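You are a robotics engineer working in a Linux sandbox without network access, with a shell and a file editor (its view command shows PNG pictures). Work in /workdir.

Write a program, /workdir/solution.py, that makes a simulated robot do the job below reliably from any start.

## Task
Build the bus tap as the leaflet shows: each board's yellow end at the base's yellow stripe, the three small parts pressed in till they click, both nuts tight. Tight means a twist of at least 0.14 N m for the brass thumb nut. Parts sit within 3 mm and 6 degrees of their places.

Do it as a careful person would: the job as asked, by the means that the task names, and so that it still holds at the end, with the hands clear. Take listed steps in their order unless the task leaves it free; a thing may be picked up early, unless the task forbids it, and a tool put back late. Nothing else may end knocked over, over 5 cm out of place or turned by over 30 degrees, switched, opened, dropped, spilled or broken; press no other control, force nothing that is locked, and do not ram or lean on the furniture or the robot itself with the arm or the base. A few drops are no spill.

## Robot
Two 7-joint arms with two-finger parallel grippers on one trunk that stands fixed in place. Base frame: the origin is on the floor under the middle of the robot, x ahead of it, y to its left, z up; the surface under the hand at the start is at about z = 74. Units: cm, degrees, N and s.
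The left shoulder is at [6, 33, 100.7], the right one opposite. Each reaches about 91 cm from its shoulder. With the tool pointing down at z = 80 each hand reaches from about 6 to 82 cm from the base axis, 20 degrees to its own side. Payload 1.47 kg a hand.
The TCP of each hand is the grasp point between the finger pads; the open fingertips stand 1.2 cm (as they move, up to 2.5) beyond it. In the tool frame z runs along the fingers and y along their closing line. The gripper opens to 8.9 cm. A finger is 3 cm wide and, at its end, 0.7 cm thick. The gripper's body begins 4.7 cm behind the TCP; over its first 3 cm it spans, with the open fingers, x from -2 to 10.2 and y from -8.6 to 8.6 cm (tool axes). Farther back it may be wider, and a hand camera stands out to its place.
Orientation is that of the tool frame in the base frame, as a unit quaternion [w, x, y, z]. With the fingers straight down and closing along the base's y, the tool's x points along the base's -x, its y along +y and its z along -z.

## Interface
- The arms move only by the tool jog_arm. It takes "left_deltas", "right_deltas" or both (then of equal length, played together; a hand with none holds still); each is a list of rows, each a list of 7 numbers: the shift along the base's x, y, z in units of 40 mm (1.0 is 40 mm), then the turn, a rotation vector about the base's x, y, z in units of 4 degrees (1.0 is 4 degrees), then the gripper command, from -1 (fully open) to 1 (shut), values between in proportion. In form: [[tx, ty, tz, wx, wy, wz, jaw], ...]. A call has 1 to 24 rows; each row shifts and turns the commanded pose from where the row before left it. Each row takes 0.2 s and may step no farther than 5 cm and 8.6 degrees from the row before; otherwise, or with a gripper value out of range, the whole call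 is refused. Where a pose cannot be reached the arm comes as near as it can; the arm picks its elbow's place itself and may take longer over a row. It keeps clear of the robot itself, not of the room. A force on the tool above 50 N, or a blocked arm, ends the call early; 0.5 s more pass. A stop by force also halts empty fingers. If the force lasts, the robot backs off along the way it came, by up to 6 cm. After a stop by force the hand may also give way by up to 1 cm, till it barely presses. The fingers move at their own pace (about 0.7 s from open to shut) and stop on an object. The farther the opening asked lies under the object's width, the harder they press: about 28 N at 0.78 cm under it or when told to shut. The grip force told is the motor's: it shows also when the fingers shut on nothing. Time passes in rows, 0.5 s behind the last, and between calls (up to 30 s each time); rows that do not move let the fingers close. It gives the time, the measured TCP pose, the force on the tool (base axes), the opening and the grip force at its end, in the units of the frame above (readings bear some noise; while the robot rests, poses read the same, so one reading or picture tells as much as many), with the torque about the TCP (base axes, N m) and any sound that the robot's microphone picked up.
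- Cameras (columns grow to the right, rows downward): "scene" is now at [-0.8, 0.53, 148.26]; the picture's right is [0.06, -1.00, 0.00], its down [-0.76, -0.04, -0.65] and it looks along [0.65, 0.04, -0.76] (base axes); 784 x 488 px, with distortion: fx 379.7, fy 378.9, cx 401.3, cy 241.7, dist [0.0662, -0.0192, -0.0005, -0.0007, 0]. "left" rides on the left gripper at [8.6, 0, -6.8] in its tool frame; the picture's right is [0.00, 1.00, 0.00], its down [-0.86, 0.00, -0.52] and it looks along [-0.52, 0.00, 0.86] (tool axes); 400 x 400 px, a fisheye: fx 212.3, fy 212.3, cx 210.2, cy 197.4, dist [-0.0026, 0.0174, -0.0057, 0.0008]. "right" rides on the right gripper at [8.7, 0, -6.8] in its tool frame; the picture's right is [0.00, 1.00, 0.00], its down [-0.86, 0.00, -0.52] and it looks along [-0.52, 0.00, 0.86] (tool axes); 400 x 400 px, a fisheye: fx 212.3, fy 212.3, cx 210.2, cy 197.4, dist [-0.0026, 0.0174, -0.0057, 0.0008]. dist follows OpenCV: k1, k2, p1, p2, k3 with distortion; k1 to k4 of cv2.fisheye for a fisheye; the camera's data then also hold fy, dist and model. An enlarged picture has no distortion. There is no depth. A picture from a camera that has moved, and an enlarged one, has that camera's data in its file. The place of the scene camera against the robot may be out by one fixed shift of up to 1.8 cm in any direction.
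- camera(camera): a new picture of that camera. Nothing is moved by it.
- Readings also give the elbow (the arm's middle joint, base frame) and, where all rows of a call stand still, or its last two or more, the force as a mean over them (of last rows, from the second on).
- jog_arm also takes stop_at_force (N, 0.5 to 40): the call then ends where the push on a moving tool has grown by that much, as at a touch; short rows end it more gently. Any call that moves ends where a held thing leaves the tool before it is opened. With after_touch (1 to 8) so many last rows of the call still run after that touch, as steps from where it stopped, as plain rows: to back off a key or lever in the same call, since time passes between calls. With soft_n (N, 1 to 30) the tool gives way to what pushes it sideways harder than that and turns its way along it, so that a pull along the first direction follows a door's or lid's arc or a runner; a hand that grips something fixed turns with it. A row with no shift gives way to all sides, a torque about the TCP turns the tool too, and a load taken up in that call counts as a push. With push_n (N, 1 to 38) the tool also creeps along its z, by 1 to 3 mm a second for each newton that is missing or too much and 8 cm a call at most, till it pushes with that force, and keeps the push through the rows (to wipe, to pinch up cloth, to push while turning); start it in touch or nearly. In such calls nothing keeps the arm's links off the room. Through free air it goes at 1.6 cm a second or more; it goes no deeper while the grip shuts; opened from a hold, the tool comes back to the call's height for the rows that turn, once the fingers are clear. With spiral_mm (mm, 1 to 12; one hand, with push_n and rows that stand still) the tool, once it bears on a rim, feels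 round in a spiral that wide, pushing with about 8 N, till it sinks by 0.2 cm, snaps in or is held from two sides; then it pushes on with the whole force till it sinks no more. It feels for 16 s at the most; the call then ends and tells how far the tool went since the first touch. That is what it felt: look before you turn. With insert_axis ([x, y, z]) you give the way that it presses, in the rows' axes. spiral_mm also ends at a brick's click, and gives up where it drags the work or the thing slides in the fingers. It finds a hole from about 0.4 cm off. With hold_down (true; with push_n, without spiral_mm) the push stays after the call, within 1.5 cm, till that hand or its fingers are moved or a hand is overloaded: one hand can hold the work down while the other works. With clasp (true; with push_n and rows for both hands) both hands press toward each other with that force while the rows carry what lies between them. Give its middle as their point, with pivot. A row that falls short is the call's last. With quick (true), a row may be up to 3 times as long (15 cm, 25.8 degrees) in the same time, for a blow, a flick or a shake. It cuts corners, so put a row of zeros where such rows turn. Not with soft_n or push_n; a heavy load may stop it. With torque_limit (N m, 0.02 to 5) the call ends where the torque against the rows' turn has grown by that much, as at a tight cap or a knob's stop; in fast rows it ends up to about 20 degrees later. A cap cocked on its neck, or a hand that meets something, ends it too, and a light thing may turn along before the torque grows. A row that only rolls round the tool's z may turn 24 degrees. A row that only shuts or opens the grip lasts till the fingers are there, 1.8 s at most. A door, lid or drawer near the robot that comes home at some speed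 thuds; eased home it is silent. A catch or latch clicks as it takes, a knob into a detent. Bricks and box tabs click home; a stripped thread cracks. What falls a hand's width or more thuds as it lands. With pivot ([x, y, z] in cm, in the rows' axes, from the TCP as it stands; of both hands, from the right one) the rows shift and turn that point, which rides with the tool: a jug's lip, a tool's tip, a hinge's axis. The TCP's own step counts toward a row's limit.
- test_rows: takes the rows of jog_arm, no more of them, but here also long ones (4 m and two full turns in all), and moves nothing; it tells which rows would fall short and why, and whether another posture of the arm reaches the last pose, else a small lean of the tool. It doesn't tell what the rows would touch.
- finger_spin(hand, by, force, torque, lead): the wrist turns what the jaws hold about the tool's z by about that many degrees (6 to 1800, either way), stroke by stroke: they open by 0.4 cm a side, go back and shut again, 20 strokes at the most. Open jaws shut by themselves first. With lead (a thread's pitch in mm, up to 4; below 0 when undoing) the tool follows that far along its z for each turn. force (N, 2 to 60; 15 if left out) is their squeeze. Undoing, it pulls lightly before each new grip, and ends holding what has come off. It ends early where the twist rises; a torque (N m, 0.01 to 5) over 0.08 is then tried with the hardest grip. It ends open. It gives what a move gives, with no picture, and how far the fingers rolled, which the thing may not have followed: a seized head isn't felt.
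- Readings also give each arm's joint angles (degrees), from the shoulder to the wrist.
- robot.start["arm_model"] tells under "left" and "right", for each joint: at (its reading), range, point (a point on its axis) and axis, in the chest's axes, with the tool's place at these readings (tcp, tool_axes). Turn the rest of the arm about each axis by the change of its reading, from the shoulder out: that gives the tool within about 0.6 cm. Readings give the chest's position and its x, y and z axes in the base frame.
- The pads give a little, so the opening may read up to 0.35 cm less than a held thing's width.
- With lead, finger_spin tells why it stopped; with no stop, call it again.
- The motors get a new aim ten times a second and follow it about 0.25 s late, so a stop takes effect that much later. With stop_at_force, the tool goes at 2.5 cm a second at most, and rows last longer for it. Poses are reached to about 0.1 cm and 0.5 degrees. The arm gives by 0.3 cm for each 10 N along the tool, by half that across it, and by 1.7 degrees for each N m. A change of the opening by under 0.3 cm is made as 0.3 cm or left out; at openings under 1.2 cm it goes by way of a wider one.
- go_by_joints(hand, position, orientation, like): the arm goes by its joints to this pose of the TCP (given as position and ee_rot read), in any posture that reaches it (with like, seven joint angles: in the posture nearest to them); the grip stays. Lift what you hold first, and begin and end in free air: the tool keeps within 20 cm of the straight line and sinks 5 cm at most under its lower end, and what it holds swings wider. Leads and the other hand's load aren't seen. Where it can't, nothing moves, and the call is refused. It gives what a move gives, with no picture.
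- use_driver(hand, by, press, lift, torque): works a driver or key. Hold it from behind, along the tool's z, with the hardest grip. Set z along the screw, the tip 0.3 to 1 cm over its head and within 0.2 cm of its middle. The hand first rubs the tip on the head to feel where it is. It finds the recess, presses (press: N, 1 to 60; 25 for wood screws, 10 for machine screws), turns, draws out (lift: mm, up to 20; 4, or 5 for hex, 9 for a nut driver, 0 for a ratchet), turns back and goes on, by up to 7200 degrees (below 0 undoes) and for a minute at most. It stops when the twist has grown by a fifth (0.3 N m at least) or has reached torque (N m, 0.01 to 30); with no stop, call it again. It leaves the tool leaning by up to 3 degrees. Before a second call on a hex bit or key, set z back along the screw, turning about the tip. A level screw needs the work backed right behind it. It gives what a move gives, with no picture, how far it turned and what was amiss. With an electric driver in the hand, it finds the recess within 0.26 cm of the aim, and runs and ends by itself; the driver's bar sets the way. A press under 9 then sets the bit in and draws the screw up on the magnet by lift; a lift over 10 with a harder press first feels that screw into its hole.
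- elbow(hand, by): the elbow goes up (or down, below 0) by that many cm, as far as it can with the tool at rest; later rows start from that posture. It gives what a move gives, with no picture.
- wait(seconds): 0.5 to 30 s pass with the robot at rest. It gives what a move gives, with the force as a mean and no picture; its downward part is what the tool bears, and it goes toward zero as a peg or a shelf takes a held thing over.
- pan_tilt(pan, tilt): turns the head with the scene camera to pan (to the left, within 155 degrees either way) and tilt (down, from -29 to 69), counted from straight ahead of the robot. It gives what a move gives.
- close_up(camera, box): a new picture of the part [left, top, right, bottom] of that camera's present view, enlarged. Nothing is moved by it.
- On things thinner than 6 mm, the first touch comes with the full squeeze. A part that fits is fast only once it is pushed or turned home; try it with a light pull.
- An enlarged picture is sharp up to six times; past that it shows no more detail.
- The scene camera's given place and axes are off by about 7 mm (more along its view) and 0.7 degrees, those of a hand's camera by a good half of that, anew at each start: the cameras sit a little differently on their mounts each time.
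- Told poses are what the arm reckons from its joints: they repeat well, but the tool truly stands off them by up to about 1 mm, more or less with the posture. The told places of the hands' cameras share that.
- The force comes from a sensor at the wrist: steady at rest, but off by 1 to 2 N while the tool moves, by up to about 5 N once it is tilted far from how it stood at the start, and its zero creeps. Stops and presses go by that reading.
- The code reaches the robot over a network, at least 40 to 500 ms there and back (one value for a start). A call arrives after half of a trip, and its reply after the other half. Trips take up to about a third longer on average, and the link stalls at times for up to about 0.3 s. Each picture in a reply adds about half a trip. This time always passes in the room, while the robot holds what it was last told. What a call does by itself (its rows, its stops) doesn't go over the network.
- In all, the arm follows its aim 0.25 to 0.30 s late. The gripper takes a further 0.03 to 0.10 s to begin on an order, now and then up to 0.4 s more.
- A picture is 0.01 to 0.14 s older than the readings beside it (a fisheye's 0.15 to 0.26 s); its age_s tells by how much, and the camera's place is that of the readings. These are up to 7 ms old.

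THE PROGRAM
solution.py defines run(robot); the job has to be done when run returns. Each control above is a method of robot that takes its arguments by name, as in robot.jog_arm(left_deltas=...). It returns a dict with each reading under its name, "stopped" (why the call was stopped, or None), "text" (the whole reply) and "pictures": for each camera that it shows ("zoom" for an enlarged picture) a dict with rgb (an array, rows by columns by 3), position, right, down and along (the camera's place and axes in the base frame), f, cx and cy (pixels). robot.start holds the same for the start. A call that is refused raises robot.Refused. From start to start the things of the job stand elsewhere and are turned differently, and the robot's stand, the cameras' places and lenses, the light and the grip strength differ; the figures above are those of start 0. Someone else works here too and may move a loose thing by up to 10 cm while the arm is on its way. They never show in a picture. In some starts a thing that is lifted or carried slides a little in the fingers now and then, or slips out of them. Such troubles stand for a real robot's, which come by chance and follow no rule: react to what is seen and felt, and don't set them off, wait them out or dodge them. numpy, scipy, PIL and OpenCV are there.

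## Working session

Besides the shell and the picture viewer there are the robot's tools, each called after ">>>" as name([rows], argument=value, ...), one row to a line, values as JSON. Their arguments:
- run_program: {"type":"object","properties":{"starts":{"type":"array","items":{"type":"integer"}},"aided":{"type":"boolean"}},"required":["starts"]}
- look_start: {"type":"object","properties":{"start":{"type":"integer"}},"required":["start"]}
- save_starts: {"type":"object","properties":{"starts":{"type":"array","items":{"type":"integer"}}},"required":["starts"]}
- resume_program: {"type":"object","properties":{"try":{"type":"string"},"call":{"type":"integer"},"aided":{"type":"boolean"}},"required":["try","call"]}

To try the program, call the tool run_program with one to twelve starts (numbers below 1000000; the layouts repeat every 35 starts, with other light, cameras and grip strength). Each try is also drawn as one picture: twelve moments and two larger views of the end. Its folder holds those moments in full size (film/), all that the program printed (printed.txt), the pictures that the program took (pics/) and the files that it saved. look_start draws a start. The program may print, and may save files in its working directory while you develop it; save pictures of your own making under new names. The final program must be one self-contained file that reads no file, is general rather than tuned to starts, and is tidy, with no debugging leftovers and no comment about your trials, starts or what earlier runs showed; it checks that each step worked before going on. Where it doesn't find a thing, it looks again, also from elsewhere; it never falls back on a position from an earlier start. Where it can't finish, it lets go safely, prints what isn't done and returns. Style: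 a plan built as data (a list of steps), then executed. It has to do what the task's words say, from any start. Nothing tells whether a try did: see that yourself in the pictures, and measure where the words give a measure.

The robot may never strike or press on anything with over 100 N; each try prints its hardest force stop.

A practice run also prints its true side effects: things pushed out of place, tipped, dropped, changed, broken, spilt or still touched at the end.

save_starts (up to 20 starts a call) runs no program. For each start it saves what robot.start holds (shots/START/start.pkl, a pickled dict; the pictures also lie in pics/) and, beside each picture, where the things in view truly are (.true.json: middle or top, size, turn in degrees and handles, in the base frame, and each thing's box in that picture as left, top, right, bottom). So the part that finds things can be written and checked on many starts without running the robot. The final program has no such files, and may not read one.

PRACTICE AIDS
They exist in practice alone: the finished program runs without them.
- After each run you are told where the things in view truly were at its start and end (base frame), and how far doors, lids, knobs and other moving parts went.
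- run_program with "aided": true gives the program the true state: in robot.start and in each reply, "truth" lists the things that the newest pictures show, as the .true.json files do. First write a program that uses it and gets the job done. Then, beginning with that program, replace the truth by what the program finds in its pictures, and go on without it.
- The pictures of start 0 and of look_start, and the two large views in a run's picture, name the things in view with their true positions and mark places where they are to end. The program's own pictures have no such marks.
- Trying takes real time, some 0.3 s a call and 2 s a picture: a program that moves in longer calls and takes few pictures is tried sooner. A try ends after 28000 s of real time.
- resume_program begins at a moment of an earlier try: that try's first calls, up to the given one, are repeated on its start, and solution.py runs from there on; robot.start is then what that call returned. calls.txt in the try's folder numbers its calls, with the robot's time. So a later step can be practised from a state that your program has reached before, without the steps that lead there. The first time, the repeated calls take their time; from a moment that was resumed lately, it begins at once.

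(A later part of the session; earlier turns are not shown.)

```bash
cd /workdir; cat dev/bench.py dev/trace.py dev/rec.py dev/survey_tail.py dev/make.sh dev/off.py dev/grid.py; ls runs | tail -30; df -h /workdir | tail -1
```

```text
exec(open('/workdir/dev/rec.py').read())
import os
def vw(d,corr=np.eye(4)): return View(d['rgb'],d['focal'],d['centre'],d['told'],corr)
def prepare(path):
    cache=path.replace('survey.pkl','recog.pkl'); d=pickle.load(open(path,'rb'))
    if os.path.exists(cache): return d,pickle.load(open(cache,'rb'))
    out=[]
    for c in d['close']:
        k=KINDS[c['kind']]; score,pose=recognise(k,[vw(c['view'])],c['rough'][:3,3],74.,1.2)
        t,off=truth(dict(kind=k.name,pose=pose,truth=d['truth']))
        eye=c['view']['told'][:3,3]
        ok=t is not None and angle_between(pose[:3,3]+off-eye,pose[:3,3]-eye)<1.8
        out.append(dict(kind=k.name,score=score,pose=pose,true=shift(*off)@pose if ok else None,t=t))
    pickle.dump(out,open(cache,'wb')); return d,out
def world(path):
    d,R=prepare(path); n=int(path.split('start')[-1].split('/')[0])%35
    ov=vw(d['overview']); head=Head.__new__(Head); head.correction=np.eye(4); head.landmarks=[]; head.told=ov.told
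    t,off=truth(dict(kind='base',pose=d['base'],truth=d['truth'])); base=shift(*t['centre'])@shift(z=-3)@turn(Z,t['yaw'])
    head.learn(ov,d['base'][:3,3],base[:3,3])
    for r in R:
        if r['true'] is not None and r['kind'] in('black board','blue module'): head.learn(ov,r['pose'][:3,3],r['true'][:3,3])
    ov.correction=head.correction
    return d,R,ov,base,hands_of(n),n
if __name__=='__main__':
  ims=[]
  for path in sorted(glob.glob(f'/workdir/runs/{sys.argv[1]}/survey.pkl')):
    d,R,ov,base,hs,n=world(path); table=base[2,3]-1.1
    print('##',n,' '.join(f"{r['kind'][:3]}:{r['score']:.2f}{'*' if r['true'] is not None else ''}" for r in R if r['true'] is None and r['score']>.55 or r['true'] is not None and r['score']<.72),'| missing',[k for k,c in(('black board',1),('green board',1),('brown board',1),('blue module',1),('red module',1),('purple plug',1),('spacer',4),('nut',2)) if len({tuple(r['t']['centre']) for r in R if r['kind']==k and r['true'] is not None})<c])
    fitted=Shape()+BASE.shape; line=[]
    steps=[s for s in plan() if s.action is not Builder.tighten]; pool={}
    for r in R:
        if r['true'] is not None: pool.setdefault(r['kind'],{}).setdefault(tuple(r['t']['centre']),r)
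    for s in steps:
        k=s.kind; c=pool.get(k.name)
        if c:
            r=c.pop(next(iter(c))); pose,up=k.tidied(r['true'])
            if r['t']['tilt']%90<3 or r['t']['tilt']%90>87: pose=turned_in_place(swing(pose[:3,:3]@up,Z),pose)
            goals=ways_round(k,base@shift(*s.place),Z); hist=[]
            for moves in range(5):
                sp=Space(ov,table,fitted.moved(base),ov.silhouette(k.shape,pose,.6))
                t=Planner(sp,hs,k,[]).plan(pose,goals,moves>0)
                if not t: hist.append(f'NONE@{pose[:2,3].round()}'); break
                hist.append(f"{t.hand.side[0]}{t.cost:.0f}" if t.cost<4 else f"{t.hand.side[0]}{t.cost:.1f}!@{pose[:2,3].round()}")
                if t.final: break
                pose=t.end
            line.append(k.name[:3]+':'+'>'.join(hist))
        fitted=fitted+k.shape.moved(shift(*s.place))
    print('   ',' '.join(line),flush=True)
    im=np.dstack([np.clip((sp.fixed-table)*25,0,255),np.clip(sp.loose*15,0,255),np.zeros(CELLS)]).astype(np.uint8)
    for t in d['truth']:
        if 'batt' in t['name'] and 'cell' in t['name']: cv2.circle(im,tuple(np.rint((np.array(t['centre'][:2])-CORNER)/CELL).astype(int)[::-1].tolist()),4,(255,255,255),1)
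    ims.append(cv2.resize(im[110:310,50:230][::-1,::-1],None,fx=1.4,fy=1.4))
  save(ims,6)


# ======== dev trace (not part of the final program)
import pickle, time, traceback, sys
from PIL import Image
np.set_printoptions(precision=2, suppress=True, linewidth=200)
_L = open('log.txt', 'w'); _T0 = time.time(); _S = dict(n=0, calls=0, clock=0, truth=[], rec=[], builder=None)
def _say(*a): print(f"[{_S['calls']} t{_S['clock']:.0f} r{time.time()-_T0:.0f}]", *a, file=_L, flush=True)
def _p(p): return f"{p[:3,3]}/{Rotation.from_matrix(p[:3,:3]).as_euler('ZYX',degrees=True).round(1)}" if p is not None else 'None'
def _tp(p):
    s=swing(p[:3,2],-Z); q=s@p
    return f"{p[:3,3]} yaw{np.degrees(np.arctan2(-q[1,0],-q[0,0])):.0f} tilt{angle_between(p[:3,2],-Z):.0f}"
def _true(kind, pose):
    key = {'base':'tap base','black board':'black int','green board':'green dri','brown board':'brown','blue module':'blue trans','red module':'red iso','purple plug':'purple','spacer':'spacer bar','nut':'thumb nut'}[kind.name]
    c = apply(pose, (kind.shape.corners.min(0)+kind.shape.corners.max(0))/2)
    ts = sorted((t for t in _S['truth'] if key in t['name']), key=lambda t: np.linalg.norm(c-t['centre']))
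    return f"  TRUE d{np.array(ts[0]['centre'])-c} yaw{ts[0]['yaw']} tilt{ts[0]['tilt']}" if ts else ''
class _Robot:
    def __init__(s, r): s._r = r; s.start = r.start; s.Refused = r.Refused
    def __getattr__(s, name):
        def call(**k):
            _S['calls'] += 1; r = getattr(s._r, name)(**k); _S['clock'] = r.get('clock', _S['clock'])
            if 'truth' in r and r.get('pictures'): _S['truth'] = r['truth']
            h = 'left' if 'left_deltas' in k or k.get('hand') == 'left' else 'right'
            if name in ('jog_arm', 'finger_spin', 'go_by_joints') and (r['stopped'] or r.get('heard') or 'push_n' in k or name == 'finger_spin' or 0):
                _say('    ', name, h, {a: b for a, b in k.items() if 'deltas' not in a and a not in ('insert_axis','soft_n','hand','position','orientation','like','lead')}, r[h+'_position'], 'F', r[h+'_contact_force'], 'T', r[h+'_wrist_torque'], 'w', r[h+'_width'], (r['stopped'] or '')[:90], r.get('heard') or '', [l for l in r['text'].splitlines() if 'roll' in l] if name == 'finger_spin' else '')
            return r
        return call
def _wrap(owner, name, after=None, before=None):
    f = owner[name] if isinstance(owner, dict) else getattr(owner, name)
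    def g(*a, **k):
        m = before(*a, **k) if before else None
        try: r = f(*a, **k)
        except Trouble as t:
            _say('!!', name, t); raise
        except Exception:
            _say('!!!', name, traceback.format_exc()[-600:]); raise
        if after: after(r, m, *a, **k)
        return r
    if isinstance(owner, dict): owner[name] = g
    else: setattr(owner, name, g)
    return g
def _tag(view, m, *a, **k):
    _S['n'] += 1; view.id = _S['calls']
def _keep(what, kind, pose, views, **more):
    _S['rec'].append(dict(what=what, kind=kind.name, pose=pose, call=_S['calls'], truth=_S['truth'], views=[dict(id=v.id, focal=v.focal, centre=v.centre, told=v.told, correction=v.correction, planes=None if v.screen is None else v.screen.planes, white=_S['builder'].head.white if v.size[0] > 400 else None) for v in views], **more))
    pickle.dump(_S['rec'], open('rec.pkl', 'wb'))
_wrap(Hand, 'look', _tag); _wrap(Head, 'look', _tag)
def _rec(r, m, kind, views, *a):
    _say('  recognise', kind.name, [v.id for v in views], 'scene' if views[0].size[0] > 400 else '', f'{r[0]:.2f}', np.array(support(kind.shape, r[1], views)), f'{lettering(kind, r[1], views):.2f}' if kind.colour in LETTERING else '', _p(r[1]), _true(kind, r[1])); _keep('recognise', kind, r[1], views, place=a[0], table=a[1], spread=a[2])
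_wrap(globals(), 'recognise', _rec)
def _cc(r, m, views, poses):
    s = as_step(r[0]); _say('  calibration', np.degrees(s[:3]), s[3:], _p(r[1]), _true(BASE, r[1]))
    for v, p in zip(views, poses):
        e = as_step(inverse(r[1]) @ v.told @ r[0] @ inverse(v.pose) @ p); _say('     ', v.id, np.degrees(e[:3]), e[3:], np.array(support(BASE.shape, p, [v]))); _keep('calibrate', BASE, p, [v])
_wrap(globals(), 'camera_correction', _cc)
_wrap(Planner, 'plan', lambda t, m, *a: _say('  plan', *((t.hand.side, 'FINAL' if t.final else 'stage', f'cost {t.cost:.2f} w{t.grip.width:.1f} o{t.grip.opening:.1f} gc{t.grip.cost:.2f}', _tp(t.start @ t.grip.pose), '->', _tp(t.end @ t.grip.pose)) if t else ('NONE',)), f'{time.time()-m:.1f}s'), lambda *a: time.time())
_wrap(Builder, 'carry_out', None, lambda b, step: (_S.update(builder=b), _S.pop('seated', 0), _say('=====', step.action.__name__, step.kind.name, np.array(step.place), step.attempts + 1)))
_wrap(Bench, 'find_base', lambda r, m, b: _say('table', round(b.table, 2)), lambda b: _S.update(builder=b))
_wrap(Bench, 'check_base', lambda r, m, b: gap(m, b.base)[0] > 0 and _say('  BASE ANEW', _p(m), _p(b.base), _true(BASE, b.base)), lambda b: b.base.copy())
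_wrap(Bench, 'seen_from_hand', lambda r, m, b, kind, point, *a: _say('  from hand', np.array(point), [_p(p) for p in r]))
_wrap(Builder, 'pick', lambda r, m, b, t, kind, *a: _say('  picked', t.hand.read('width'), 'offset', as_step(t.hand.load.pose @ t.grip.pose)[3:], t.hand.read('joint angles').round()))
def _ml(r, old, hand, view, *a):
    e = as_step(inverse(old) @ hand.load.pose); k = hand.load.kind; p = hand.pose @ hand.load.pose
    _say('  load', view.id, 'moved', hand.load.pose[:3, 3] - old[:3, 3], np.degrees(old[:3,:3] @ e[:3]).round(1), np.array(support(k.shape, p, [view])), _true(k, p)); _keep('load', k, p, [view], tool=hand.pose, old=old, width=hand.load.width)
_wrap(Hand, 'measure_load', _ml, lambda hand, view, *a: hand.load.pose.copy())
def _tr(r, old, b, view, board=None, far=False):
    e = as_step(inverse(old) @ b.base); f = as_step(inverse(b.base) @ r)
    v = view.past(b.assembly(without=BASE).moved(b.base))
    _say('  track', view.id, 'far' if far else '', e[3:5], np.degrees(e[2]).round(2), np.array(support(BASE.shape, b.base, [v])), *(('board', f[3:5], np.degrees(f[2]).round(2)) if board else ()), _true(BASE, b.base)); _keep('track', BASE, b.base, [v])
_wrap(Bench, 'track', _tr, lambda b, *a, **k: b.base.copy())
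def _lu(r, m, b, hand, step, slot, lift):
    e = inverse(b.base) @ hand.pose @ inverse(r) @ b.base; _S['seated'] = r
    _say('  lined up: off', apply(inverse(frame(b.base[:3,:3])), hand.pose[:3,3] - r[:3,3]) - [0,0,lift], np.degrees(as_step(e)[:3]).round(1), hand.read('joint angles').round())
_wrap(Builder, 'line_up', _lu)
for _n in ('press', 'seek'): _wrap(Hand, _n, lambda r, m, hand, *a, _n=_n: 'seated' in _S and _say('      off', _n, apply(inverse(frame(_S['builder'].base[:3,:3])), hand.pose[:3,3] - _S['seated'][:3,3]), np.degrees(as_step(_S['seated'] @ inverse(hand.pose))[:3]).round(1)))
_wrap(Builder, 'seating', lambda r, m, *a: _say('  seating', round(r, 2)))
_merit = merit
def merit(kind, pose, views):
    r = _merit(kind, pose, views); who = sys._getframe(1).f_code.co_name
    if who in ('pick', 'is_seated', 'calibrate', 'seating'):
        b = _S['builder']; _say('   merit', who, views[0].id, f'{r:.2f}', np.array(support(kind.shape, pose, views)), _p(inverse(b.base) @ pose if 'seat' in who else pose), _true(kind, pose)); _keep(who, kind, pose, views)
    return r
_run = run
def run(robot):
    global plan
    full = plan()
    plan = lambda: full[:LIMIT or None]
    try: _run(_Robot(robot))
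    except Exception: _say(traceback.format_exc()); print('CRASH', traceback.format_exc()[-400:])
    _say('end'); print('calls', _S['calls'], 'clock', _S['clock'], 'real', round(time.time()-_T0))
exec(open('/workdir/dev/off.py').read())
from PIL import Image
KINDS={k.name:k for k in (BASE,BLACK,GREEN,BROWN,BLUE,RED,PURPLE,BAR,NUT)}
KEY={'base':'tap base','black board':'black int','green board':'green dri','brown board':'brown','blue module':'blue trans','red module':'red iso','purple plug':'purple','spacer':'spacer bar','nut':'thumb nut'}
def recs(run): return pickle.load(open(f'/workdir/runs/{run}/rec.pkl','rb'))
def zoom(run,call):
    calls=[int(l.split()[0]) for l in open(f'/workdir/runs/{run}/calls.txt') if 'close_up' in l]
    files=sorted(glob.glob(f'/workdir/runs/{run}/pics/*zoom.png'),key=lambda f:int(f.split('/')[-1].split('_')[0]))
    return files[calls.index(call)]
def rview(run,d):
    rgb=np.array(Image.open(zoom(run,d['id'])).convert('RGB'))
    if d['white'] is not None: rgb=whitened(rgb,d['white'])
    sc=None
    if d['planes'] is not None: sc=Shape(); sc.planes=d['planes']
    v=View(rgb,d['focal'],d['centre'],d['told'],d['correction'],sc); v.id=d['id']; return v
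def truth(r):
    kind=KINDS[r['kind']]; c=apply(r['pose'],(kind.shape.corners.min(0)+kind.shape.corners.max(0))/2)
    ts=sorted((t for t in r['truth'] if KEY[kind.name] in t['name']),key=lambda t:np.linalg.norm(c-t['centre']))
    return (ts[0],np.array(ts[0]['centre'])-c) if ts else (None,None)
def save(ims,cols,path='/tmp/g.png'):
    h=max(i.shape[0] for i in ims); w=max(i.shape[1] for i in ims)
    out=np.zeros((h*-(-len(ims)//cols),w*cols,3),np.uint8)
    for n,i in enumerate(ims): out[n//cols*h:n//cols*h+i.shape[0],n%cols*w:n%cols*w+i.shape[1]]=i
    Image.fromarray(out).save(path)
import json
class Fake:
    def __init__(s,n): s.start=pickle.load(open(f'/workdir/shots/{n}/start.pkl','rb'))
def hands_of(n): r=Fake(n); return [Hand(r,s) for s in('left','right')]
def scene(run,call,like):
    f=zoom(run,call); j=json.load(open(f[:-3]+'json'))
    return View(whitened(np.array(Image.open(f).convert('RGB')),like['white']),j['f'],(j['cx'],j['cy']),told_pose(j),like['correction'])

import pickle
def run(robot):
    b = Builder(robot); b.survey(); out = dict(table=b.table)
    def keep(v): return dict(rgb=v.rgb, focal=v.focal, centre=v.centre, told=v.told)
    out['overview'] = keep(b.overview)
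    r = robot.camera(camera='scene'); out['truth'] = r['truth']
    rough = candidates(BASE, b.overview, b.table, leaflets(b.overview, b.table))[0]
    b.base = rough; out['base'] = rough; out['close'] = []
    barred = leaflets(b.overview, b.table) | b.overview.silhouette(b.assembly(), b.base, -0.3)
    for kind, n in ((BLACK, 1), (GREEN, 1), (BROWN, 1), (BLUE, 1), (RED, 1), (PURPLE, 1), (BAR, 4), (NUT, 2)):
        for rough in candidates(kind, b.overview, b.table, barred)[:n + 2]:
            out['close'].append(dict(kind=kind.name, rough=rough, view=keep(b.head.look(ring(*rough[:2, 3], 11, 4), rough[2, 3]))))
    pickle.dump(out, open('survey.pkl', 'wb'))
#!/bin/bash
# usage: make.sh [limit]   (dev build with trace) ; make.sh final
cd /workdir
if [ "$1" = final ]; then cat src/[a-z]_*.py > solution.py; else (cat src/[a-z]_*.py dev/trace.py; echo "LIMIT = ${1:-0}"; echo "ATTEMPTS = ${2:-6}") > solution.py; fi
python3 -c "import ast;ast.parse(open('solution.py').read())" && wc -l solution.py
import pickle,time,sys,glob
for f in sorted(glob.glob('/workdir/src/[a-z]_*.py')): exec(open(f).read())
sys.path.insert(0,'/workdir/dev'); from grid import grid
np.set_printoptions(precision=3,suppress=True,linewidth=160)
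def load(run): return {s['name']:s for s in pickle.load(open(f'/workdir/runs/{run}/shots.pkl','rb'))}
def tipz(w): return 2.5-5.3+np.sqrt(5.3**2-(w/2-.95)**2)
def fing(w):
    s=Shape(); tip=tipz(w)
    for k in(-1,1):
        a,b=sorted([k*w/2,k*(w/2+.7)]); s.solid(oblong(-1.5,1.5,a,b),tip-3.9,tip)
        a,b=sorted([k*w/2,k*(w/2+1.4)]); s.solid(oblong(-1.1,1.1,a,b),-5,tip-.7)
    s.solid(oblong(-2,2,-5,5),-12,-4.7)
    return s
def tcp(s): return frame(s['tcp'][1],s['tcp'][0])
def V(s,corr=np.eye(4),extra=None):
    p=s['pic']; sc=fing(s['width']).moved(tcp(s))
    return View(p['rgb'],p['f'],(p['cx'],p['cy']),told_pose(p),corr,sc+extra if extra else sc)
def P(x,y,z,yaw=0): return shift(x,y,z)@turn(Z,yaw)
def show(p): return f"{p[:3,3]} {Rotation.from_matrix(p[:3,:3]).as_euler('ZYX',degrees=True).round(2)}"
def overlay(v,items,k=1.6):
    im=cv2.resize(v.rgb,None,fx=k,fy=k,interpolation=cv2.INTER_CUBIC)
    for sh,p in items:
        m=Match(v,sh,p,3); px=m.found-m.offsets[:,None]*m.normals
        for a,o,w in zip(px,m.offsets,m.weights): cv2.circle(im,tuple((((a+.5)*k-.5)*8).round().astype(int)),8,(0,255,0) if w>0.1 and abs(o)<1.2 else (255,0,255),-1,cv2.LINE_AA,3)
    return im
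DOWN=frame(np.diag([-1.,1,-1]))
import sys
from PIL import Image, ImageDraw
def grid(fs,out,n=3,size=None,labels=None):
    ims=[Image.open(f).convert('RGB') if isinstance(f,str) else Image.fromarray(f) for f in fs]
    if size: ims=[m.resize((size,int(size*m.size[1]/m.size[0])),Image.LANCZOS) for m in ims]
    w=max(m.size[0] for m in ims); h=max(m.size[1] for m in ims)
    G=Image.new('RGB',(w*min(n,len(ims)),h*((len(ims)+n-1)//n)))
    for i,m in enumerate(ims):
        if labels: ImageDraw.Draw(m).text((3,3),str(labels[i]),fill=(255,0,255),font_size=14)
        G.paste(m,(i%n*w,i//n*h))
    G.save(out)
if __name__=='__main__':
    fs=sys.argv[3:]
    grid(fs,'/tmp/g.png',int(sys.argv[1]),int(sys.argv[2]) or None,[f.split('/')[-1][:-4] for f in fs])
022_start18
022_start21
022_start22
022_start25
022_start30
022_start4
022_start5
022_start7
023_start1
023_start2
023_start3
023_start8
024_start1
025_start0
025_start1
025_start17
025_start25
026_start17
027_start35
027_start36
027_start37
027_start38
027_start39
027_start40
027_start41
027_start42
027_start43
027_start44
027_start45
027_start46
/dev/vda        252G  2.7G   79G   4% /
```

```bash
cd /workdir; dev/make.sh 0 3
```

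```text
1944 solution.py
```

>>> run_program(starts=[1,3,8,9], aided=true)

```text
start 1: the program ran to its end; ended at 1454 s after 561 calls; force stops 0; side effects: none; picture: runs/028_start1/film.png
truly, at the start (base frame, cm): bus tap base middle [54.0, -1.0, 78.2], turned -90.0 degrees; black interface board middle [56.9, 24.6, 76.1], turned -1.0 degrees; green driver board middle [57.1, 33.4, 76.1], turned -1.0 degrees; brown perfboard middle [47.0, 14.7, 74.9], turned -172.0 degrees; white spacer bar middle [70.9, -26.9, 75.4], turned -30.0 degrees; white spacer bar middle [51.1, -20.9, 75.4], turned -44.0 degrees; white spacer bar middle [51.7, -13.6, 75.4], turned 43.0 degrees; white spacer bar middle [35.5, -24.3, 75.2], turned 36.0 degrees; blue transceiver module middle [57.3, -13.6, 75.2], turned 178.0 degrees; red isolator module middle [42.1, -2.8, 75.0], turned -79.0 degrees; purple resistor plug middle [57.7, -21.0, 74.8], turned 154.0 degrees; brass thumb nut middle [62.9, 2.7, 74.9], turned -33.0 degrees; brass thumb nut middle [61.9, -4.9, 74.9], turned -8.0 degrees; teal battery cell middle [53.3, -38.5, 78.1], turned -90.0 degrees; teal battery cell middle [57.3, -38.5, 78.1], turned -90.0 degrees; teal battery cell middle [51.3, -43.3, 78.1], turned -90.0 degrees
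truly, at the end (base frame, cm): bus tap base middle [54.0, -1.2, 78.2], turned -91.0 degrees; black interface board middle [54.0, -1.0, 76.3], turned -91.0 degrees; green driver board middle [54.1, -1.0, 78.8], turned -91.0 degrees; brown perfboard middle [54.1, -1.0, 81.6], turned -91.0 degrees; white spacer bar middle [54.0, -5.5, 79.7], turned -91.0 degrees; white spacer bar middle [54.2, 3.1, 79.7], turned 89.0 degrees; white spacer bar middle [54.2, 3.1, 77.2], turned 89.0 degrees; white spacer bar middle [54.0, -5.5, 77.2], turned -91.0 degrees; blue transceiver module middle [54.0, 0.4, 77.1], turned -91.0 degrees; red isolator module middle [53.9, -3.0, 77.1], turned -91.0 degrees; purple resistor plug middle [54.1, -2.7, 79.6], turned -91.0 degrees; brass thumb nut middle [55.9, -5.6, 81.8], turned -8.0 degrees; brass thumb nut middle [52.1, 3.1, 81.8], turned 72.0 degrees; teal battery cell middle [51.3, -43.3, 78.1], turned -90.0 degrees; red knurled nut middle [58.2, 62.1, 85.9], turned -90.0 degrees; teal battery cell middle [53.3, -38.5, 78.1], turned -90.0 degrees
The bus tap is built.
calls 561 clock 1454.3 real 3317

start 3: the program ran to its end; ended at 765 s after 300 calls; force stops 0; side effects: none; picture: runs/028_start3/film.png
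truly, at the start (base frame, cm): bus tap base middle [59.3, 5.8, 78.2], turned 40.0 degrees; black interface board middle [66.7, 31.0, 76.1], turned -27.0 degrees; green driver board middle [70.7, 38.8, 76.1], turned -27.0 degrees; brown perfboard middle [59.6, 24.6, 76.3], turned 142.0 degrees; white spacer bar middle [73.5, -21.0, 75.3], turned 77.0 degrees; white spacer bar middle [66.2, -7.4, 75.4], turned -161.0 degrees; white spacer bar middle [47.3, -10.6, 75.2], turned -139.0 degrees; white spacer bar middle [84.3, -19.2, 75.4], turned -158.0 degrees; blue transceiver module middle [71.3, 11.7, 75.2], turned -48.0 degrees; red isolator module middle [61.8, -14.3, 75.2], turned -174.0 degrees; purple resistor plug middle [43.3, -0.5, 74.6], turned -59.0 degrees; brass thumb nut middle [76.0, 9.1, 74.9], turned 14.0 degrees; brass thumb nut middle [71.7, 5.2, 74.9], turned -37.0 degrees; teal battery cell middle [63.3, -28.5, 78.1], turned -90.0 degrees; teal battery cell middle [61.3, -33.3, 78.1], turned -90.0 degrees; teal battery cell middle [67.3, -28.5, 78.1], turned -90.0 degrees
truly, at the end (base frame, cm): bus tap base middle [56.9, 5.3, 78.1], turned 39.0 degrees; black interface board middle [56.6, 5.1, 76.2], turned 39.0 degrees; green driver board middle [70.7, 38.8, 76.1], turned -27.0 degrees; brown perfboard middle [59.6, 24.6, 76.3], turned 142.0 degrees; white spacer bar middle [53.6, 2.6, 77.0], turned 38.0 degrees; white spacer bar middle [66.2, -7.4, 75.4], turned -161.0 degrees; white spacer bar middle [47.3, -10.6, 75.2], turned -139.0 degrees; white spacer bar middle [84.3, -19.2, 75.4], turned -158.0 degrees; blue transceiver module middle [55.6, 4.3, 77.0], turned 39.0 degrees; red isolator module middle [58.2, 6.4, 77.0], turned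 39.0 degrees; purple resistor plug middle [43.3, -0.5, 74.6], turned -59.0 degrees; brass thumb nut middle [76.0, 9.1, 74.9], turned 14.0 degrees; brass thumb nut middle [71.7, 5.2, 74.9], turned -37.0 degrees; teal battery cell middle [61.3, -33.3, 78.1], turned -90.0 degrees; new gear middle [62.2, 57.1, 74.8], turned -90.0 degrees; teal battery cell middle [65.3, -33.3, 78.1], turned -90.0 degrees
Trouble: the blue module is not seated.
Trouble: the right hand did not get where it should (it fell short).
Trouble: the right hand did not get where it should (it fell short).
Trouble: the right hand did not get where it should (it fell short).
Not done: stack (spacer), stack (green board), plug in (purple plug), stack (spacer), stack (spacer), stack (brown board), start nut (nut), start nut (nut), tighten (nut), tighten (nut).
calls 300 clock 764.9 real 1321

start 8: the program ran to its end; ended at 551 s after 233 calls; force stops 0; side effects: none; picture: runs/028_start8/film.png
truly, at the start (base frame, cm): bus tap base middle [56.1, 4.1, 78.2], turned 5.0 degrees; black interface board middle [57.4, 23.4, 76.1], turned -5.0 degrees; green driver board middle [58.3, 32.1, 76.1], turned -5.0 degrees; brown perfboard middle [70.2, 18.2, 75.6], turned -86.0 degrees; white spacer bar middle [69.6, -0.3, 75.4], turned 86.0 degrees; white spacer bar middle [62.5, -10.9, 75.4], turned -157.0 degrees; white spacer bar middle [65.1, -26.3, 75.4], turned 64.0 degrees; white spacer bar middle [69.2, 6.4, 75.4], turned -156.0 degrees; blue transceiver module middle [43.5, -5.1, 75.0], turned 75.0 degrees; red isolator module middle [46.3, -21.6, 75.0], turned 135.0 degrees; purple resistor plug middle [57.9, -19.2, 74.8], turned 155.0 degrees; brass thumb nut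 middle [72.3, 12.3, 74.9], turned 94.0 degrees; brass thumb nut middle [60.0, -4.1, 74.9], turned 82.0 degrees; teal battery cell middle [58.3, -33.5, 78.1], turned -90.0 degrees; teal battery cell middle [56.3, -38.3, 78.1], turned -90.0 degrees; teal battery cell middle [62.3, -33.5, 78.1], turned -90.0 degrees
truly, at the end (base frame, cm): bus tap base middle [55.1, 2.4, 78.1], turned 5.0 degrees; black interface board middle [54.7, 2.4, 76.2], turned 5.0 degrees; green driver board middle [58.3, 32.1, 76.1], turned -5.0 degrees; brown perfboard middle [70.2, 18.2, 75.6], turned -86.0 degrees; white spacer bar middle [69.6, -0.3, 75.4], turned 86.0 degrees; white spacer bar middle [62.5, -10.9, 75.4], turned -157.0 degrees; white spacer bar middle [50.8, 2.0, 77.0], turned 5.0 degrees; white spacer bar middle [69.2, 6.4, 75.4], turned -156.0 degrees; blue transceiver module middle [53.3, 2.3, 76.9], turned 5.0 degrees; red isolator module middle [56.7, 2.6, 77.0], turned 5.0 degrees; purple resistor plug middle [57.9, -19.2, 74.8], turned 155.0 degrees; brass thumb nut middle [72.3, 12.3, 74.9], turned 94.0 degrees; brass thumb nut middle [60.0, -4.1, 74.9], turned 82.0 degrees; teal battery cell middle [56.3, -38.3, 78.1], turned -90.0 degrees; new gear middle [57.2, 52.1, 74.8], turned -90.0 degrees; teal battery cell middle [60.3, -38.3, 78.1], turned -90.0 degrees
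Trouble: the red module is no longer where it was.
Trouble: the right hand did not get where it should (it fell short).
Trouble: the spacer is no longer where it was.
Trouble: the spacer is no longer where it was.
Not done: stack (spacer), stack (green board), plug in (purple plug), stack (spacer), stack (spacer), stack (brown board), start nut (nut), start nut (nut), tighten (nut), tighten (nut).
calls 233 clock 550.9 real 1028

start 9: the program ran to its end; ended at 1234 s after 510 calls; force stops 0; side effects: none; picture: runs/028_start9/film.png
truly, at the start (base frame, cm): bus tap base middle [55.7, 11.0, 78.2], turned -92.0 degrees; black interface board middle [58.9, 33.6, 76.1], turned 12.0 degrees; green driver board middle [57.1, 42.2, 76.1], turned 12.0 degrees; brown perfboard middle [60.8, 25.0, 76.3], turned 12.0 degrees; white spacer bar middle [44.9, 10.9, 75.3], turned 79.0 degrees; white spacer bar middle [56.2, -7.7, 75.4], turned -160.0 degrees; white spacer bar middle [49.5, -4.7, 75.4], turned -81.0 degrees; white spacer bar middle [65.5, -22.9, 75.4], turned 91.0 degrees; blue transceiver module middle [48.7, -23.6, 75.2], turned -69.0 degrees; red isolator module middle [70.3, -18.1, 75.2], turned -157.0 degrees; purple resistor plug middle [37.7, 12.1, 74.6], turned -161.0 degrees; brass thumb nut middle [67.8, 17.6, 74.9], turned 21.0 degrees; brass thumb nut middle [50.6, 0.0, 74.9], turned 172.0 degrees; teal battery cell middle [53.3, -28.5, 78.1], turned -90.0 degrees; teal battery cell middle [57.3, -28.5, 78.1], turned -90.0 degrees; teal battery cell middle [51.3, -33.3, 78.1], turned -90.0 degrees
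truly, at the end (base frame, cm): bus tap base middle [55.1, 11.0, 78.2], turned -94.0 degrees; black interface board middle [55.1, 11.3, 76.3], turned -94.0 degrees; green driver board middle [55.1, 11.4, 78.8], turned -94.0 degrees; brown perfboard middle [55.1, 11.4, 81.6], turned -94.0 degrees; white spacer bar middle [54.8, 6.8, 77.2], turned 86.0 degrees; white spacer bar middle [54.8, 6.8, 79.7], turned -94.0 degrees; white spacer bar middle [55.4, 15.3, 77.2], turned -94.0 degrees; white spacer bar middle [55.4, 15.3, 79.7], turned 86.0 degrees; blue transceiver module middle [55.2, 12.7, 77.1], turned -94.0 degrees; red isolator module middle [54.9, 9.3, 77.1], turned -94.0 degrees; purple resistor plug middle [55.0, 9.7, 79.6], turned 85.0 degrees; brass thumb nut middle [53.4, 15.5, 81.8], turned -144.0 degrees; brass thumb nut middle [56.8, 6.6, 81.8], turned 2.0 degrees; teal battery cell middle [51.3, -33.3, 78.1], turned -90.0 degrees; new gear middle [52.2, 57.1, 74.8], turned -90.0 degrees; teal battery cell middle [55.3, -33.3, 78.1], turned -90.0 degrees
Trouble: the purple plug is no longer where it was.
Trouble: the purple plug is not seated.
The bus tap is built.
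calls 510 clock 1234.4 real 2984
```

```bash
cd /workdir; grep -v "recognise\|merit calib" runs/028_start3/log.txt | cut -c1-260 | sed -n 12,140p
```

```text
[26 t68 r100] ===== stack black board [0.  0.  0.6] 1
[35 t92 r142]   plan left FINAL cost 1.04 w1.3 o2.5 gc0.29 [66.84 30.93 78.45] yaw-27 tilt0 -> [59.16  5.84 78.71] yaw41 tilt0 0.0s
[39 t103 r156]    merit pick 39 0.89 [0.85 1.  ] [66.99 30.93 75.6 ]/[-27.2  -0.1   0.5]   TRUE d[-0.01 -0.07  0.01] yaw-27.0 tilt0
[46 t116 r175]   picked 1.24 offset [-0.03  0.   -0.03] [ 51.  70. -76.  88.  68.  77. 121.]
[49 t126 r210]   track 49 far [ 0.15 -0.02] -0.59 [0.95 1.  ]   TRUE d[-0.03 -0.16 -0.01] yaw40.0 tilt0
[51 t130 r221]   load 51 moved [0.03 0.06 0.02] [ 0.2  0.2 -0. ] [0.75 0.75]   TRUE d[ 0.05 -0.13  0.06] yaw40.0 tilt1
[51 t130 r221]   track 51  [-0.04  0.01] -0.01 [0.93 1.  ]   TRUE d[ 0.   -0.14 -0.01] yaw40.0 tilt0
[54 t136 r233]   lined up: off [0.03 0.07 0.06] [ 0.1 -0.1 -0.1] [  59.   38.  -41.   93.   27.   60. -130.]
[55 t139 r241]      jog_arm left {'push_n': 7} [59.27, 5.88, 82.34] F [0.1, 0.2, -0.5] T [-0.03, 0.0, 0.02] w 1.24   
[55 t139 r241]       off press [0.01 0.03 3.64] [-0.1  0.1  0.1]
[56 t142 r249]      jog_arm left {'push_n': 7} [59.27, 5.88, 79.19] F [0.3, 0.2, 0.0] T [-0.02, 0.03, 0.01] w 1.24   
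[56 t142 r249]       off press [0.01 0.04 0.49] [-0.1  0.1  0.1]
[57 t145 r258]      jog_arm left {'push_n': 7} [59.35, 5.84, 78.6] F [-1.3, 0.7, 6.5] T [0.08, 0.08, 0.02] w 1.24   
[57 t145 r258]       off press [ 0.05 -0.04 -0.1 ] [ 0.1  0.3 -0. ]
[61 t151 r270]   track 61 far [-0.01  0.  ] -0.02 [0.91 1.  ]   TRUE d[ 0.01 -0.13 -0.01] yaw40.0 tilt0
[62 t151 r273]    merit seating 62 0.89 [0.84 1.  ] [ 0.1  -0.01  0.6 ]/[-0.1  0.9  0.5]   TRUE d[ 0.05 -0.09 -0.05] yaw40.0 tilt0
[62 t151 r273]   seating 0.0
[62 t151 r273] ===== plug_in blue module [-1.7   0.    1.88] 1
[71 t175 r312]   plan left FINAL cost 1.10 w2.0 o3.2 gc0.05 [71.29 11.86 77.63] yaw-49 tilt0 -> [57.98  4.85 79.54] yaw40 tilt0 0.1s
[75 t184 r322]    merit pick 75 0.79 [0.61 0.91] [71.29 11.86 75.23]/[-48.3   0.1  -0. ]   TRUE d[ 0.01 -0.16 -0.02] yaw-48.0 tilt0
[82 t197 r342]   picked 2.0 offset [0.02 0.   0.02] [ 46.  71. -63.  58.  59.  79. 128.]
[85 t207 r365]   track 85 far [0.01 0.  ] 0.12 [0.9 1. ]   TRUE d[ 0.   -0.14 -0.01] yaw40.0 tilt0
[87 t212 r378]   load 87 moved [-0.06  0.03 -0.04] [ 0.  -2.6  0.1] [0.47 0.8 ]   TRUE d[-0.03 -0.12  0.05] yaw40.0 tilt0
[87 t212 r378]   track 87  [ 0.01 -0.03] -0.0 [0.73 1.  ] board [ 0.11 -0.01] -0.16   TRUE d[-0.02 -0.13 -0.01] yaw40.0 tilt0
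[89 t215 r385]   load 89 moved [0.04 0.01 0.04] [-0.   0.   0.2] [0.36 0.74]   TRUE d[ 0.03 -0.11  0.05] yaw40.0 tilt3
[89 t215 r385]   track 89  [0.   0.01] -0.06 [0.68 1.  ] board [0.09 0.  ] -0.14   TRUE d[-0.02 -0.13 -0.01] yaw40.0 tilt0
[92 t221 r396]   lined up: off [-0.   -0.01 -0.01] [-0.3  0.  -0.1] [  50.   38.  -28.   95.   25.   53. -128.]
[93 t236 r439]      jog_arm left {'push_n': 24, 'spiral_mm': 4} [56.97, 4.79, 79.83] F [6.3, 1.7, 7.0] T [0.09, -0.2, -0.03] w 2.0   
[93 t236 r439]       off seek [-1.04  0.67  0.28] [0.1 1.1 0.3]
[96 t240 r453]   track 96 far [-1.31  0.89] -0.16 [0.94 1.  ]   TRUE d[ 0.06 -0.07 -0.01] yaw40.0 tilt0
[98 t246 r465]   load 98 moved [-0.01 -0.02 -0.01] [-0.   0.1 -0. ] [0.45 0.76]   TRUE d[ 0.02 -0.08 -0.  ] yaw40.0 tilt2
[98 t246 r465]   track 98  [0.01 0.  ] -0.02 [0.71 1.  ] board [ 0. -0.] 0.34   TRUE d[ 0.05 -0.08 -0.  ] yaw40.0 tilt0
[101 t252 r477]   lined up: off [-0.01  0.04 -0.01] [-0.2  0.1 -0.2] [  49.   35.  -25.  100.   21.   51. -125.]
[102 t270 r530]      jog_arm left {'push_n': 24, 'spiral_mm': 4} [56.07, 4.81, 79.7] F [-5.8, -1.7, 9.1] T [-0.05, 0.14, 0.09] w 2.0   
[102 t270 r530]       off seek [-0.31  0.37  0.16] [0.1 0.3 2.1]
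[106 t276 r540]   track 106 far [-0.54  0.29] -1.49 [0.87 1.  ] board [0.11 0.05] -0.01   TRUE d[ 0.06 -0.05 -0.1 ] yaw38.0 tilt1
[107 t276 r543]    merit seating 107 0.95 [0.86 0.9 ] [-1.58  0.08  2.15]/[-0.3  1.9 -0.8]   TRUE d[ 0.04 -0.03 -0.1 ] yaw38.0 tilt2
[107 t276 r543]   seating 0.27
[107 t276 r543] !! carry_out the blue module is not seated
[107 t276 r543] ===== plug_in blue module [-1.7   0.    1.88] 2
[111 t287 r556]   track 111 far [ 0.   -0.01] -0.01 [0.88 1.  ] board [0.11 0.05] -0.02   TRUE d[ 0.05 -0.04 -0.1 ] yaw38.0 tilt1
[112 t287 r559]    merit seating 112 0.94 [0.85 0.9 ] [-1.58  0.06  2.18]/[-0.4  2.  -1.1]   TRUE d[ 0.02 -0.01 -0.12] yaw38.0 tilt2
[112 t287 r559]   seating 0.3
[114 t292 r567]   from hand [57.15  5.64 76.01] ['[56.02  4.98 76.25]/[38.5 -0.  -0. ]', '[56.02  5.02 76.95]/[37.3 -8.   6.1]']
[118 t304 r582]   plan left FINAL cost 1.03 w2.0 o3.2 gc0.05 [55.95  4.79 79.71] yaw38 tilt0 -> [55.82  4.59 79.53] yaw38 tilt0 0.1s
[122 t315 r595]    merit pick 122 0.99 [0.86 0.99] [55.94  4.79 77.31]/[38.5  0.4 -0.1]   TRUE d[-0.04 -0.09  0.  ] yaw38.0 tilt2
[126 t323 r607]   picked 2.05 offset [-0.04  0.    0.05] [  48.   31.  -22.  101.   15.   50. -122.]
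[128 t326 r613]   track 128 far [0.05 0.02] 0.1 [0.83 1.  ]   TRUE d[ 0.02 -0.09 -0.1 ] yaw38.0 tilt1
[130 t331 r624]   load 130 moved [-0.02  0.05 -0.02] [ 0.1 -0.  -0.1] [0.47 0.84]   TRUE d[-0.   -0.14  0.  ] yaw39.0 tilt4
[130 t331 r624]   track 130  [-0.   -0.01] -0.06 [0.57 1.  ] board [-0.06 -0.01] -0.21   TRUE d[ 0.01 -0.08 -0.1 ] yaw38.0 tilt1
[133 t337 r635]   lined up: off [-0.04 -0.07 -0.07] [-0.1  0.  -0.1] [  48.   33.  -21.  102.   16.   48. -122.]
[134 t346 r657]      jog_arm left {'push_n': 24, 'spiral_mm': 4} [56.05, 4.49, 79.33] F [0.5, 0.2, 0.9] T [0.03, 0.0, 0.02] w 2.0 stopped in row 2 (left hand): it sank and bears again, or is held from two sides; the comm snap 
[134 t346 r657]       off seek [ 0.19 -0.17 -0.24] [-1.2  0.5 -1. ]
[138 t352 r667]   track 138 far [-0.07 -0.06] 0.36 [0.87 1.  ] board [ 0.1  -0.05] 0.19   TRUE d[ 0.13 -0.09 -0.1 ] yaw39.0 tilt1
[139 t352 r669]    merit seating 139 1.00 [0.92 0.92] [-1.59 -0.05  1.82]/[-0.1  0.  -0.9]   TRUE d[ 0.14 -0.04 -0.06] yaw39.0 tilt0
[139 t352 r669]   seating 0.06
[139 t352 r669] ===== plug_in red module [1.7  0.   1.88] 1
[147 t375 r700]   plan right stage cost 0.97 w2.0 o3.2 gc0.05 [ 61.74 -14.21  77.54] yaw-173 tilt1 -> [ 42.   -24.    77.55] yaw135 tilt0 2.1s
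[151 t389 r714]    merit pick 151 0.92 [0.74 1.  ] [ 61.74 -14.2   75.14]/[-173.1   -0.3    0.5]   TRUE d[ 0.06 -0.1   0.07] yaw-174.0 tilt0
[156 t399 r726]   picked 2.0 offset [-0.02  0.   -0.02] [ 63.  52. -57.  95.  48.  61. -16.]
[159 t411 r750]      jog_arm right {'stop_at_force': 3} [41.97, -24.0, 77.27] F [0.2, 0.1, -0.1] T [-0.02, 0.0, -0.02] w 2.0 stopped in row 11 (right hand): the force on the tool changed by as much as was asked; the  
[165 t424 r771]   plan right FINAL cost 1.22 w2.0 o3.2 gc0.05 [ 41.96 -24.13  77.32] yaw-45 tilt0 -> [58.49  6.65 79.53] yaw-141 tilt0 0.0s
[169 t433 r784]    merit pick 169 0.96 [0.82 0.93] [ 41.99 -24.08  74.92]/[135.2  -0.1  -0.2]   TRUE d[ 0.11 -0.02  0.09] yaw135.0 tilt0
[176 t446 r799]   picked 2.0 offset [-0.02  0.    0.03] [ 136.   -0. -122.  149.   -1.   31. -121.]
[178 t451 r813]   track 178 far [0.03 0.03] 0.48 [0.81 1.  ]   TRUE d[ 0.12 -0.13 -0.1 ] yaw39.0 tilt1
[180 t456 r827]   load 180 moved [-0.06  0.01 -0.05] [ 0.1 -0.5 -0.4] [0.58 0.95]   TRUE d[ 0.1  -0.02  0.05] yaw39.0 tilt0
[180 t456 r827]   track 180  [-0.04 -0.03] -0.02 [0.58 0.6 ] board [ 0.02 -0.01] -0.31   TRUE d[ 0.14 -0.08 -0.1 ] yaw39.0 tilt1
[183 t462 r840]   lined up: off [-0.03 -0.03  0.01] [ 0.1 -0.2 -0.3] [ 68.  58. -49.  74.  44.  67. -23.]
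[184 t473 r877]      jog_arm right {'push_n': 24, 'spiral_mm': 4} [58.02, 6.43, 79.32] F [-0.4, 0.2, 1.7] T [-0.03, 0.0, 0.01] w 2.0 stopped in row 2 (right hand): it sank and bears again, or is held from two sides; the com snap 
[184 t473 r877]       off seek [-0.57  0.12 -0.19] [-0.1  0.6 -0.4]
[188 t480 r889]   track 188 far [-0.33 -0.08] 0.2 [0.81 1.  ] board [-0.04  0.06] 0.28   TRUE d[-0.05 -0.01 -0.1 ] yaw39.0 tilt1
[189 t480 r891]    merit seating 189 0.95 [0.79 1.  ] [1.6  0.09 1.88]/[-0.5 -2.2 -0.5]   TRUE d[ 0.07  0.01 -0.13] yaw39.0 tilt1
[189 t480 r891]   seating 0.0
[189 t480 r891] ===== stack spacer [-4.3   0.    1.96] 1
[199 t508 r931]   plan right FINAL cost 0.79 w5.2 o6.4 gc0.00 [ 73.47 -21.28  77.17] yaw-103 tilt9 -> [53.63  2.58 79.15] yaw-141 tilt0 0.0s
[204 t523 r950]    merit pick 204 0.69 [0.62 0.85] [ 73.47 -20.99  75.25]/[-102.7    8.7   -1.9]   TRUE d[ 0.03 -0.01  0.05] yaw77.0 tilt9
[210 t535 r965]   picked 5.13 offset [ 0.02  0.   -0.02] [ 29.  61. -40.  63.  47.  70. -90.]
[212 t538 r976]   track 212 far [-0.07  0.17] 0.02 [0.83 0.98]   TRUE d[ 0.11 -0.09 -0.1 ] yaw39.0 tilt1
[214 t542 r984]   load 214 moved [-0.03  0.02 -0.03] [ 0.1  0.2 -0.2] [0.84 0.71]   TRUE d[ 0.17 -0.01  0.13] yaw39.0 tilt0
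[214 t542 r984]   track 214  [ 0.03 -0.02] 0.05 [0.82 0.96]   TRUE d[ 0.07 -0.1  -0.1 ] yaw39.0 tilt1
[217 t548 r993]   lined up: off [ 0.01 -0.04  0.02] [0.2 0.1 0.1] [ 78.  44. -55.  92.  39.  65. -26.]
[218 t551 r1002]      jog_arm right {'push_n': 7} [53.52, 2.65, 84.89] F [-1.3, -0.8, 6.4] T [-0.18, 0.02, -0.04] w 5.16   
[218 t551 r1002]       off press [-0.01 -0.06  5.79] [0.1 0.1 0.1]
[219 t554 r1011]      jog_arm right {'push_n': 7} [53.39, 2.62, 82.75] F [0.3, -0.5, -0.3] T [0.01, 0.07, 0.01] w 5.16   
[219 t554 r1011]       off press [-0.13  0.01  3.65] [ 0.2 -0.2  0.1]
[220 t557 r1020]      jog_arm right {'push_n': 7} [53.42, 2.64, 79.7] F [0.5, 0.1, -0.2] T [-0.02, 0.01, 0.0] w 5.16   
[220 t557 r1020]       off press [-0.1   0.01  0.6 ] [ 0.1 -0.1  0.1]
[221 t560 r1031]      jog_arm right {'push_n': 7} [53.45, 2.64, 78.79] F [0.1, 0.2, 7.4] T [-0.07, -0.03, 0.02] w 5.16   
[221 t560 r1031]       off press [-0.08 -0.   -0.31] [-0.1 -0.1 -0.1]
[225 t566 r1046]   track 225 far [ 0.05 -0.03] -0.24 [0.78 1.  ]   TRUE d[ 0.02 -0.11 -0.1 ] yaw39.0 tilt1
[226 t566 r1049]    merit seating 226 0.87 [0.89 0.8 ] [-4.32 -0.03  1.94]/[-0.5  1.5  0.5]   TRUE d[ 0.04 -0.05 -0.19] yaw38.0 tilt1
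[226 t566 r1049]   seating 0.02
[226 t566 r1049] ===== stack spacer [4.3  0.   1.96] 1
[240 t602 r1102] !! carry_out the right hand did not get where it should (it fell short)
[240 t602 r1102] ===== stack spacer [4.3  0.   1.96] 2
[246 t617 r1123]   track 246 far [-0.01  0.  ] -0.77 [0.84 1.  ]   TRUE d[ 0.03 -0.1  -0.1 ] yaw39.0 tilt1
[247 t617 r1125]    merit seating 247 0.49 [0.32 0.88] [ 4.28 -0.04  2.52]/[ 0.7 -0.3  1. ]   TRUE d[-6.65 -5.43 -0.77] yaw38.0 tilt1
[247 t617 r1125]   seating inf
[249 t621 r1136]   from hand [56.88  5.4  76.01] ['[62.01  5.63 76.22]/[-136.3  -81.3  -94. ]', '[61.24  9.28 75.68]/[ 49.8 -76.2 -12.7]']
[253 t636 r1155]   plan NONE 0.2s
[269 t677 r1212] !! carry_out the right hand did not get where it should (it fell short)
[269 t677 r1212] ===== stack spacer [4.3  0.   1.96] 3
[274 t689 r1228]   track 274 far [ 0.02 -0.04] 0.28 [0.84 1.  ]   TRUE d[-0.01 -0.08 -0.1 ] yaw39.0 tilt1
[275 t689 r1231]    merit seating 275 0.49 [0.31 0.9 ] [ 4.28 -0.04  2.51]/[ 0.6 -0.4  1.1]   TRUE d[-6.67 -5.43 -0.76] yaw38.0 tilt1
[275 t689 r1231]   seating inf
[277 t693 r1242]   from hand [56.92  5.38 76.01] ['[62.14  5.66 75.76]/[-139.3  -62.2  -89.1]', '[61.31  9.23 75.6 ]/[ 57.6 -75.7 -21.6]']
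[297 t755 r1312] !! carry_out the right hand did not get where it should (it fell short)
[300 t765 r1321] end
```

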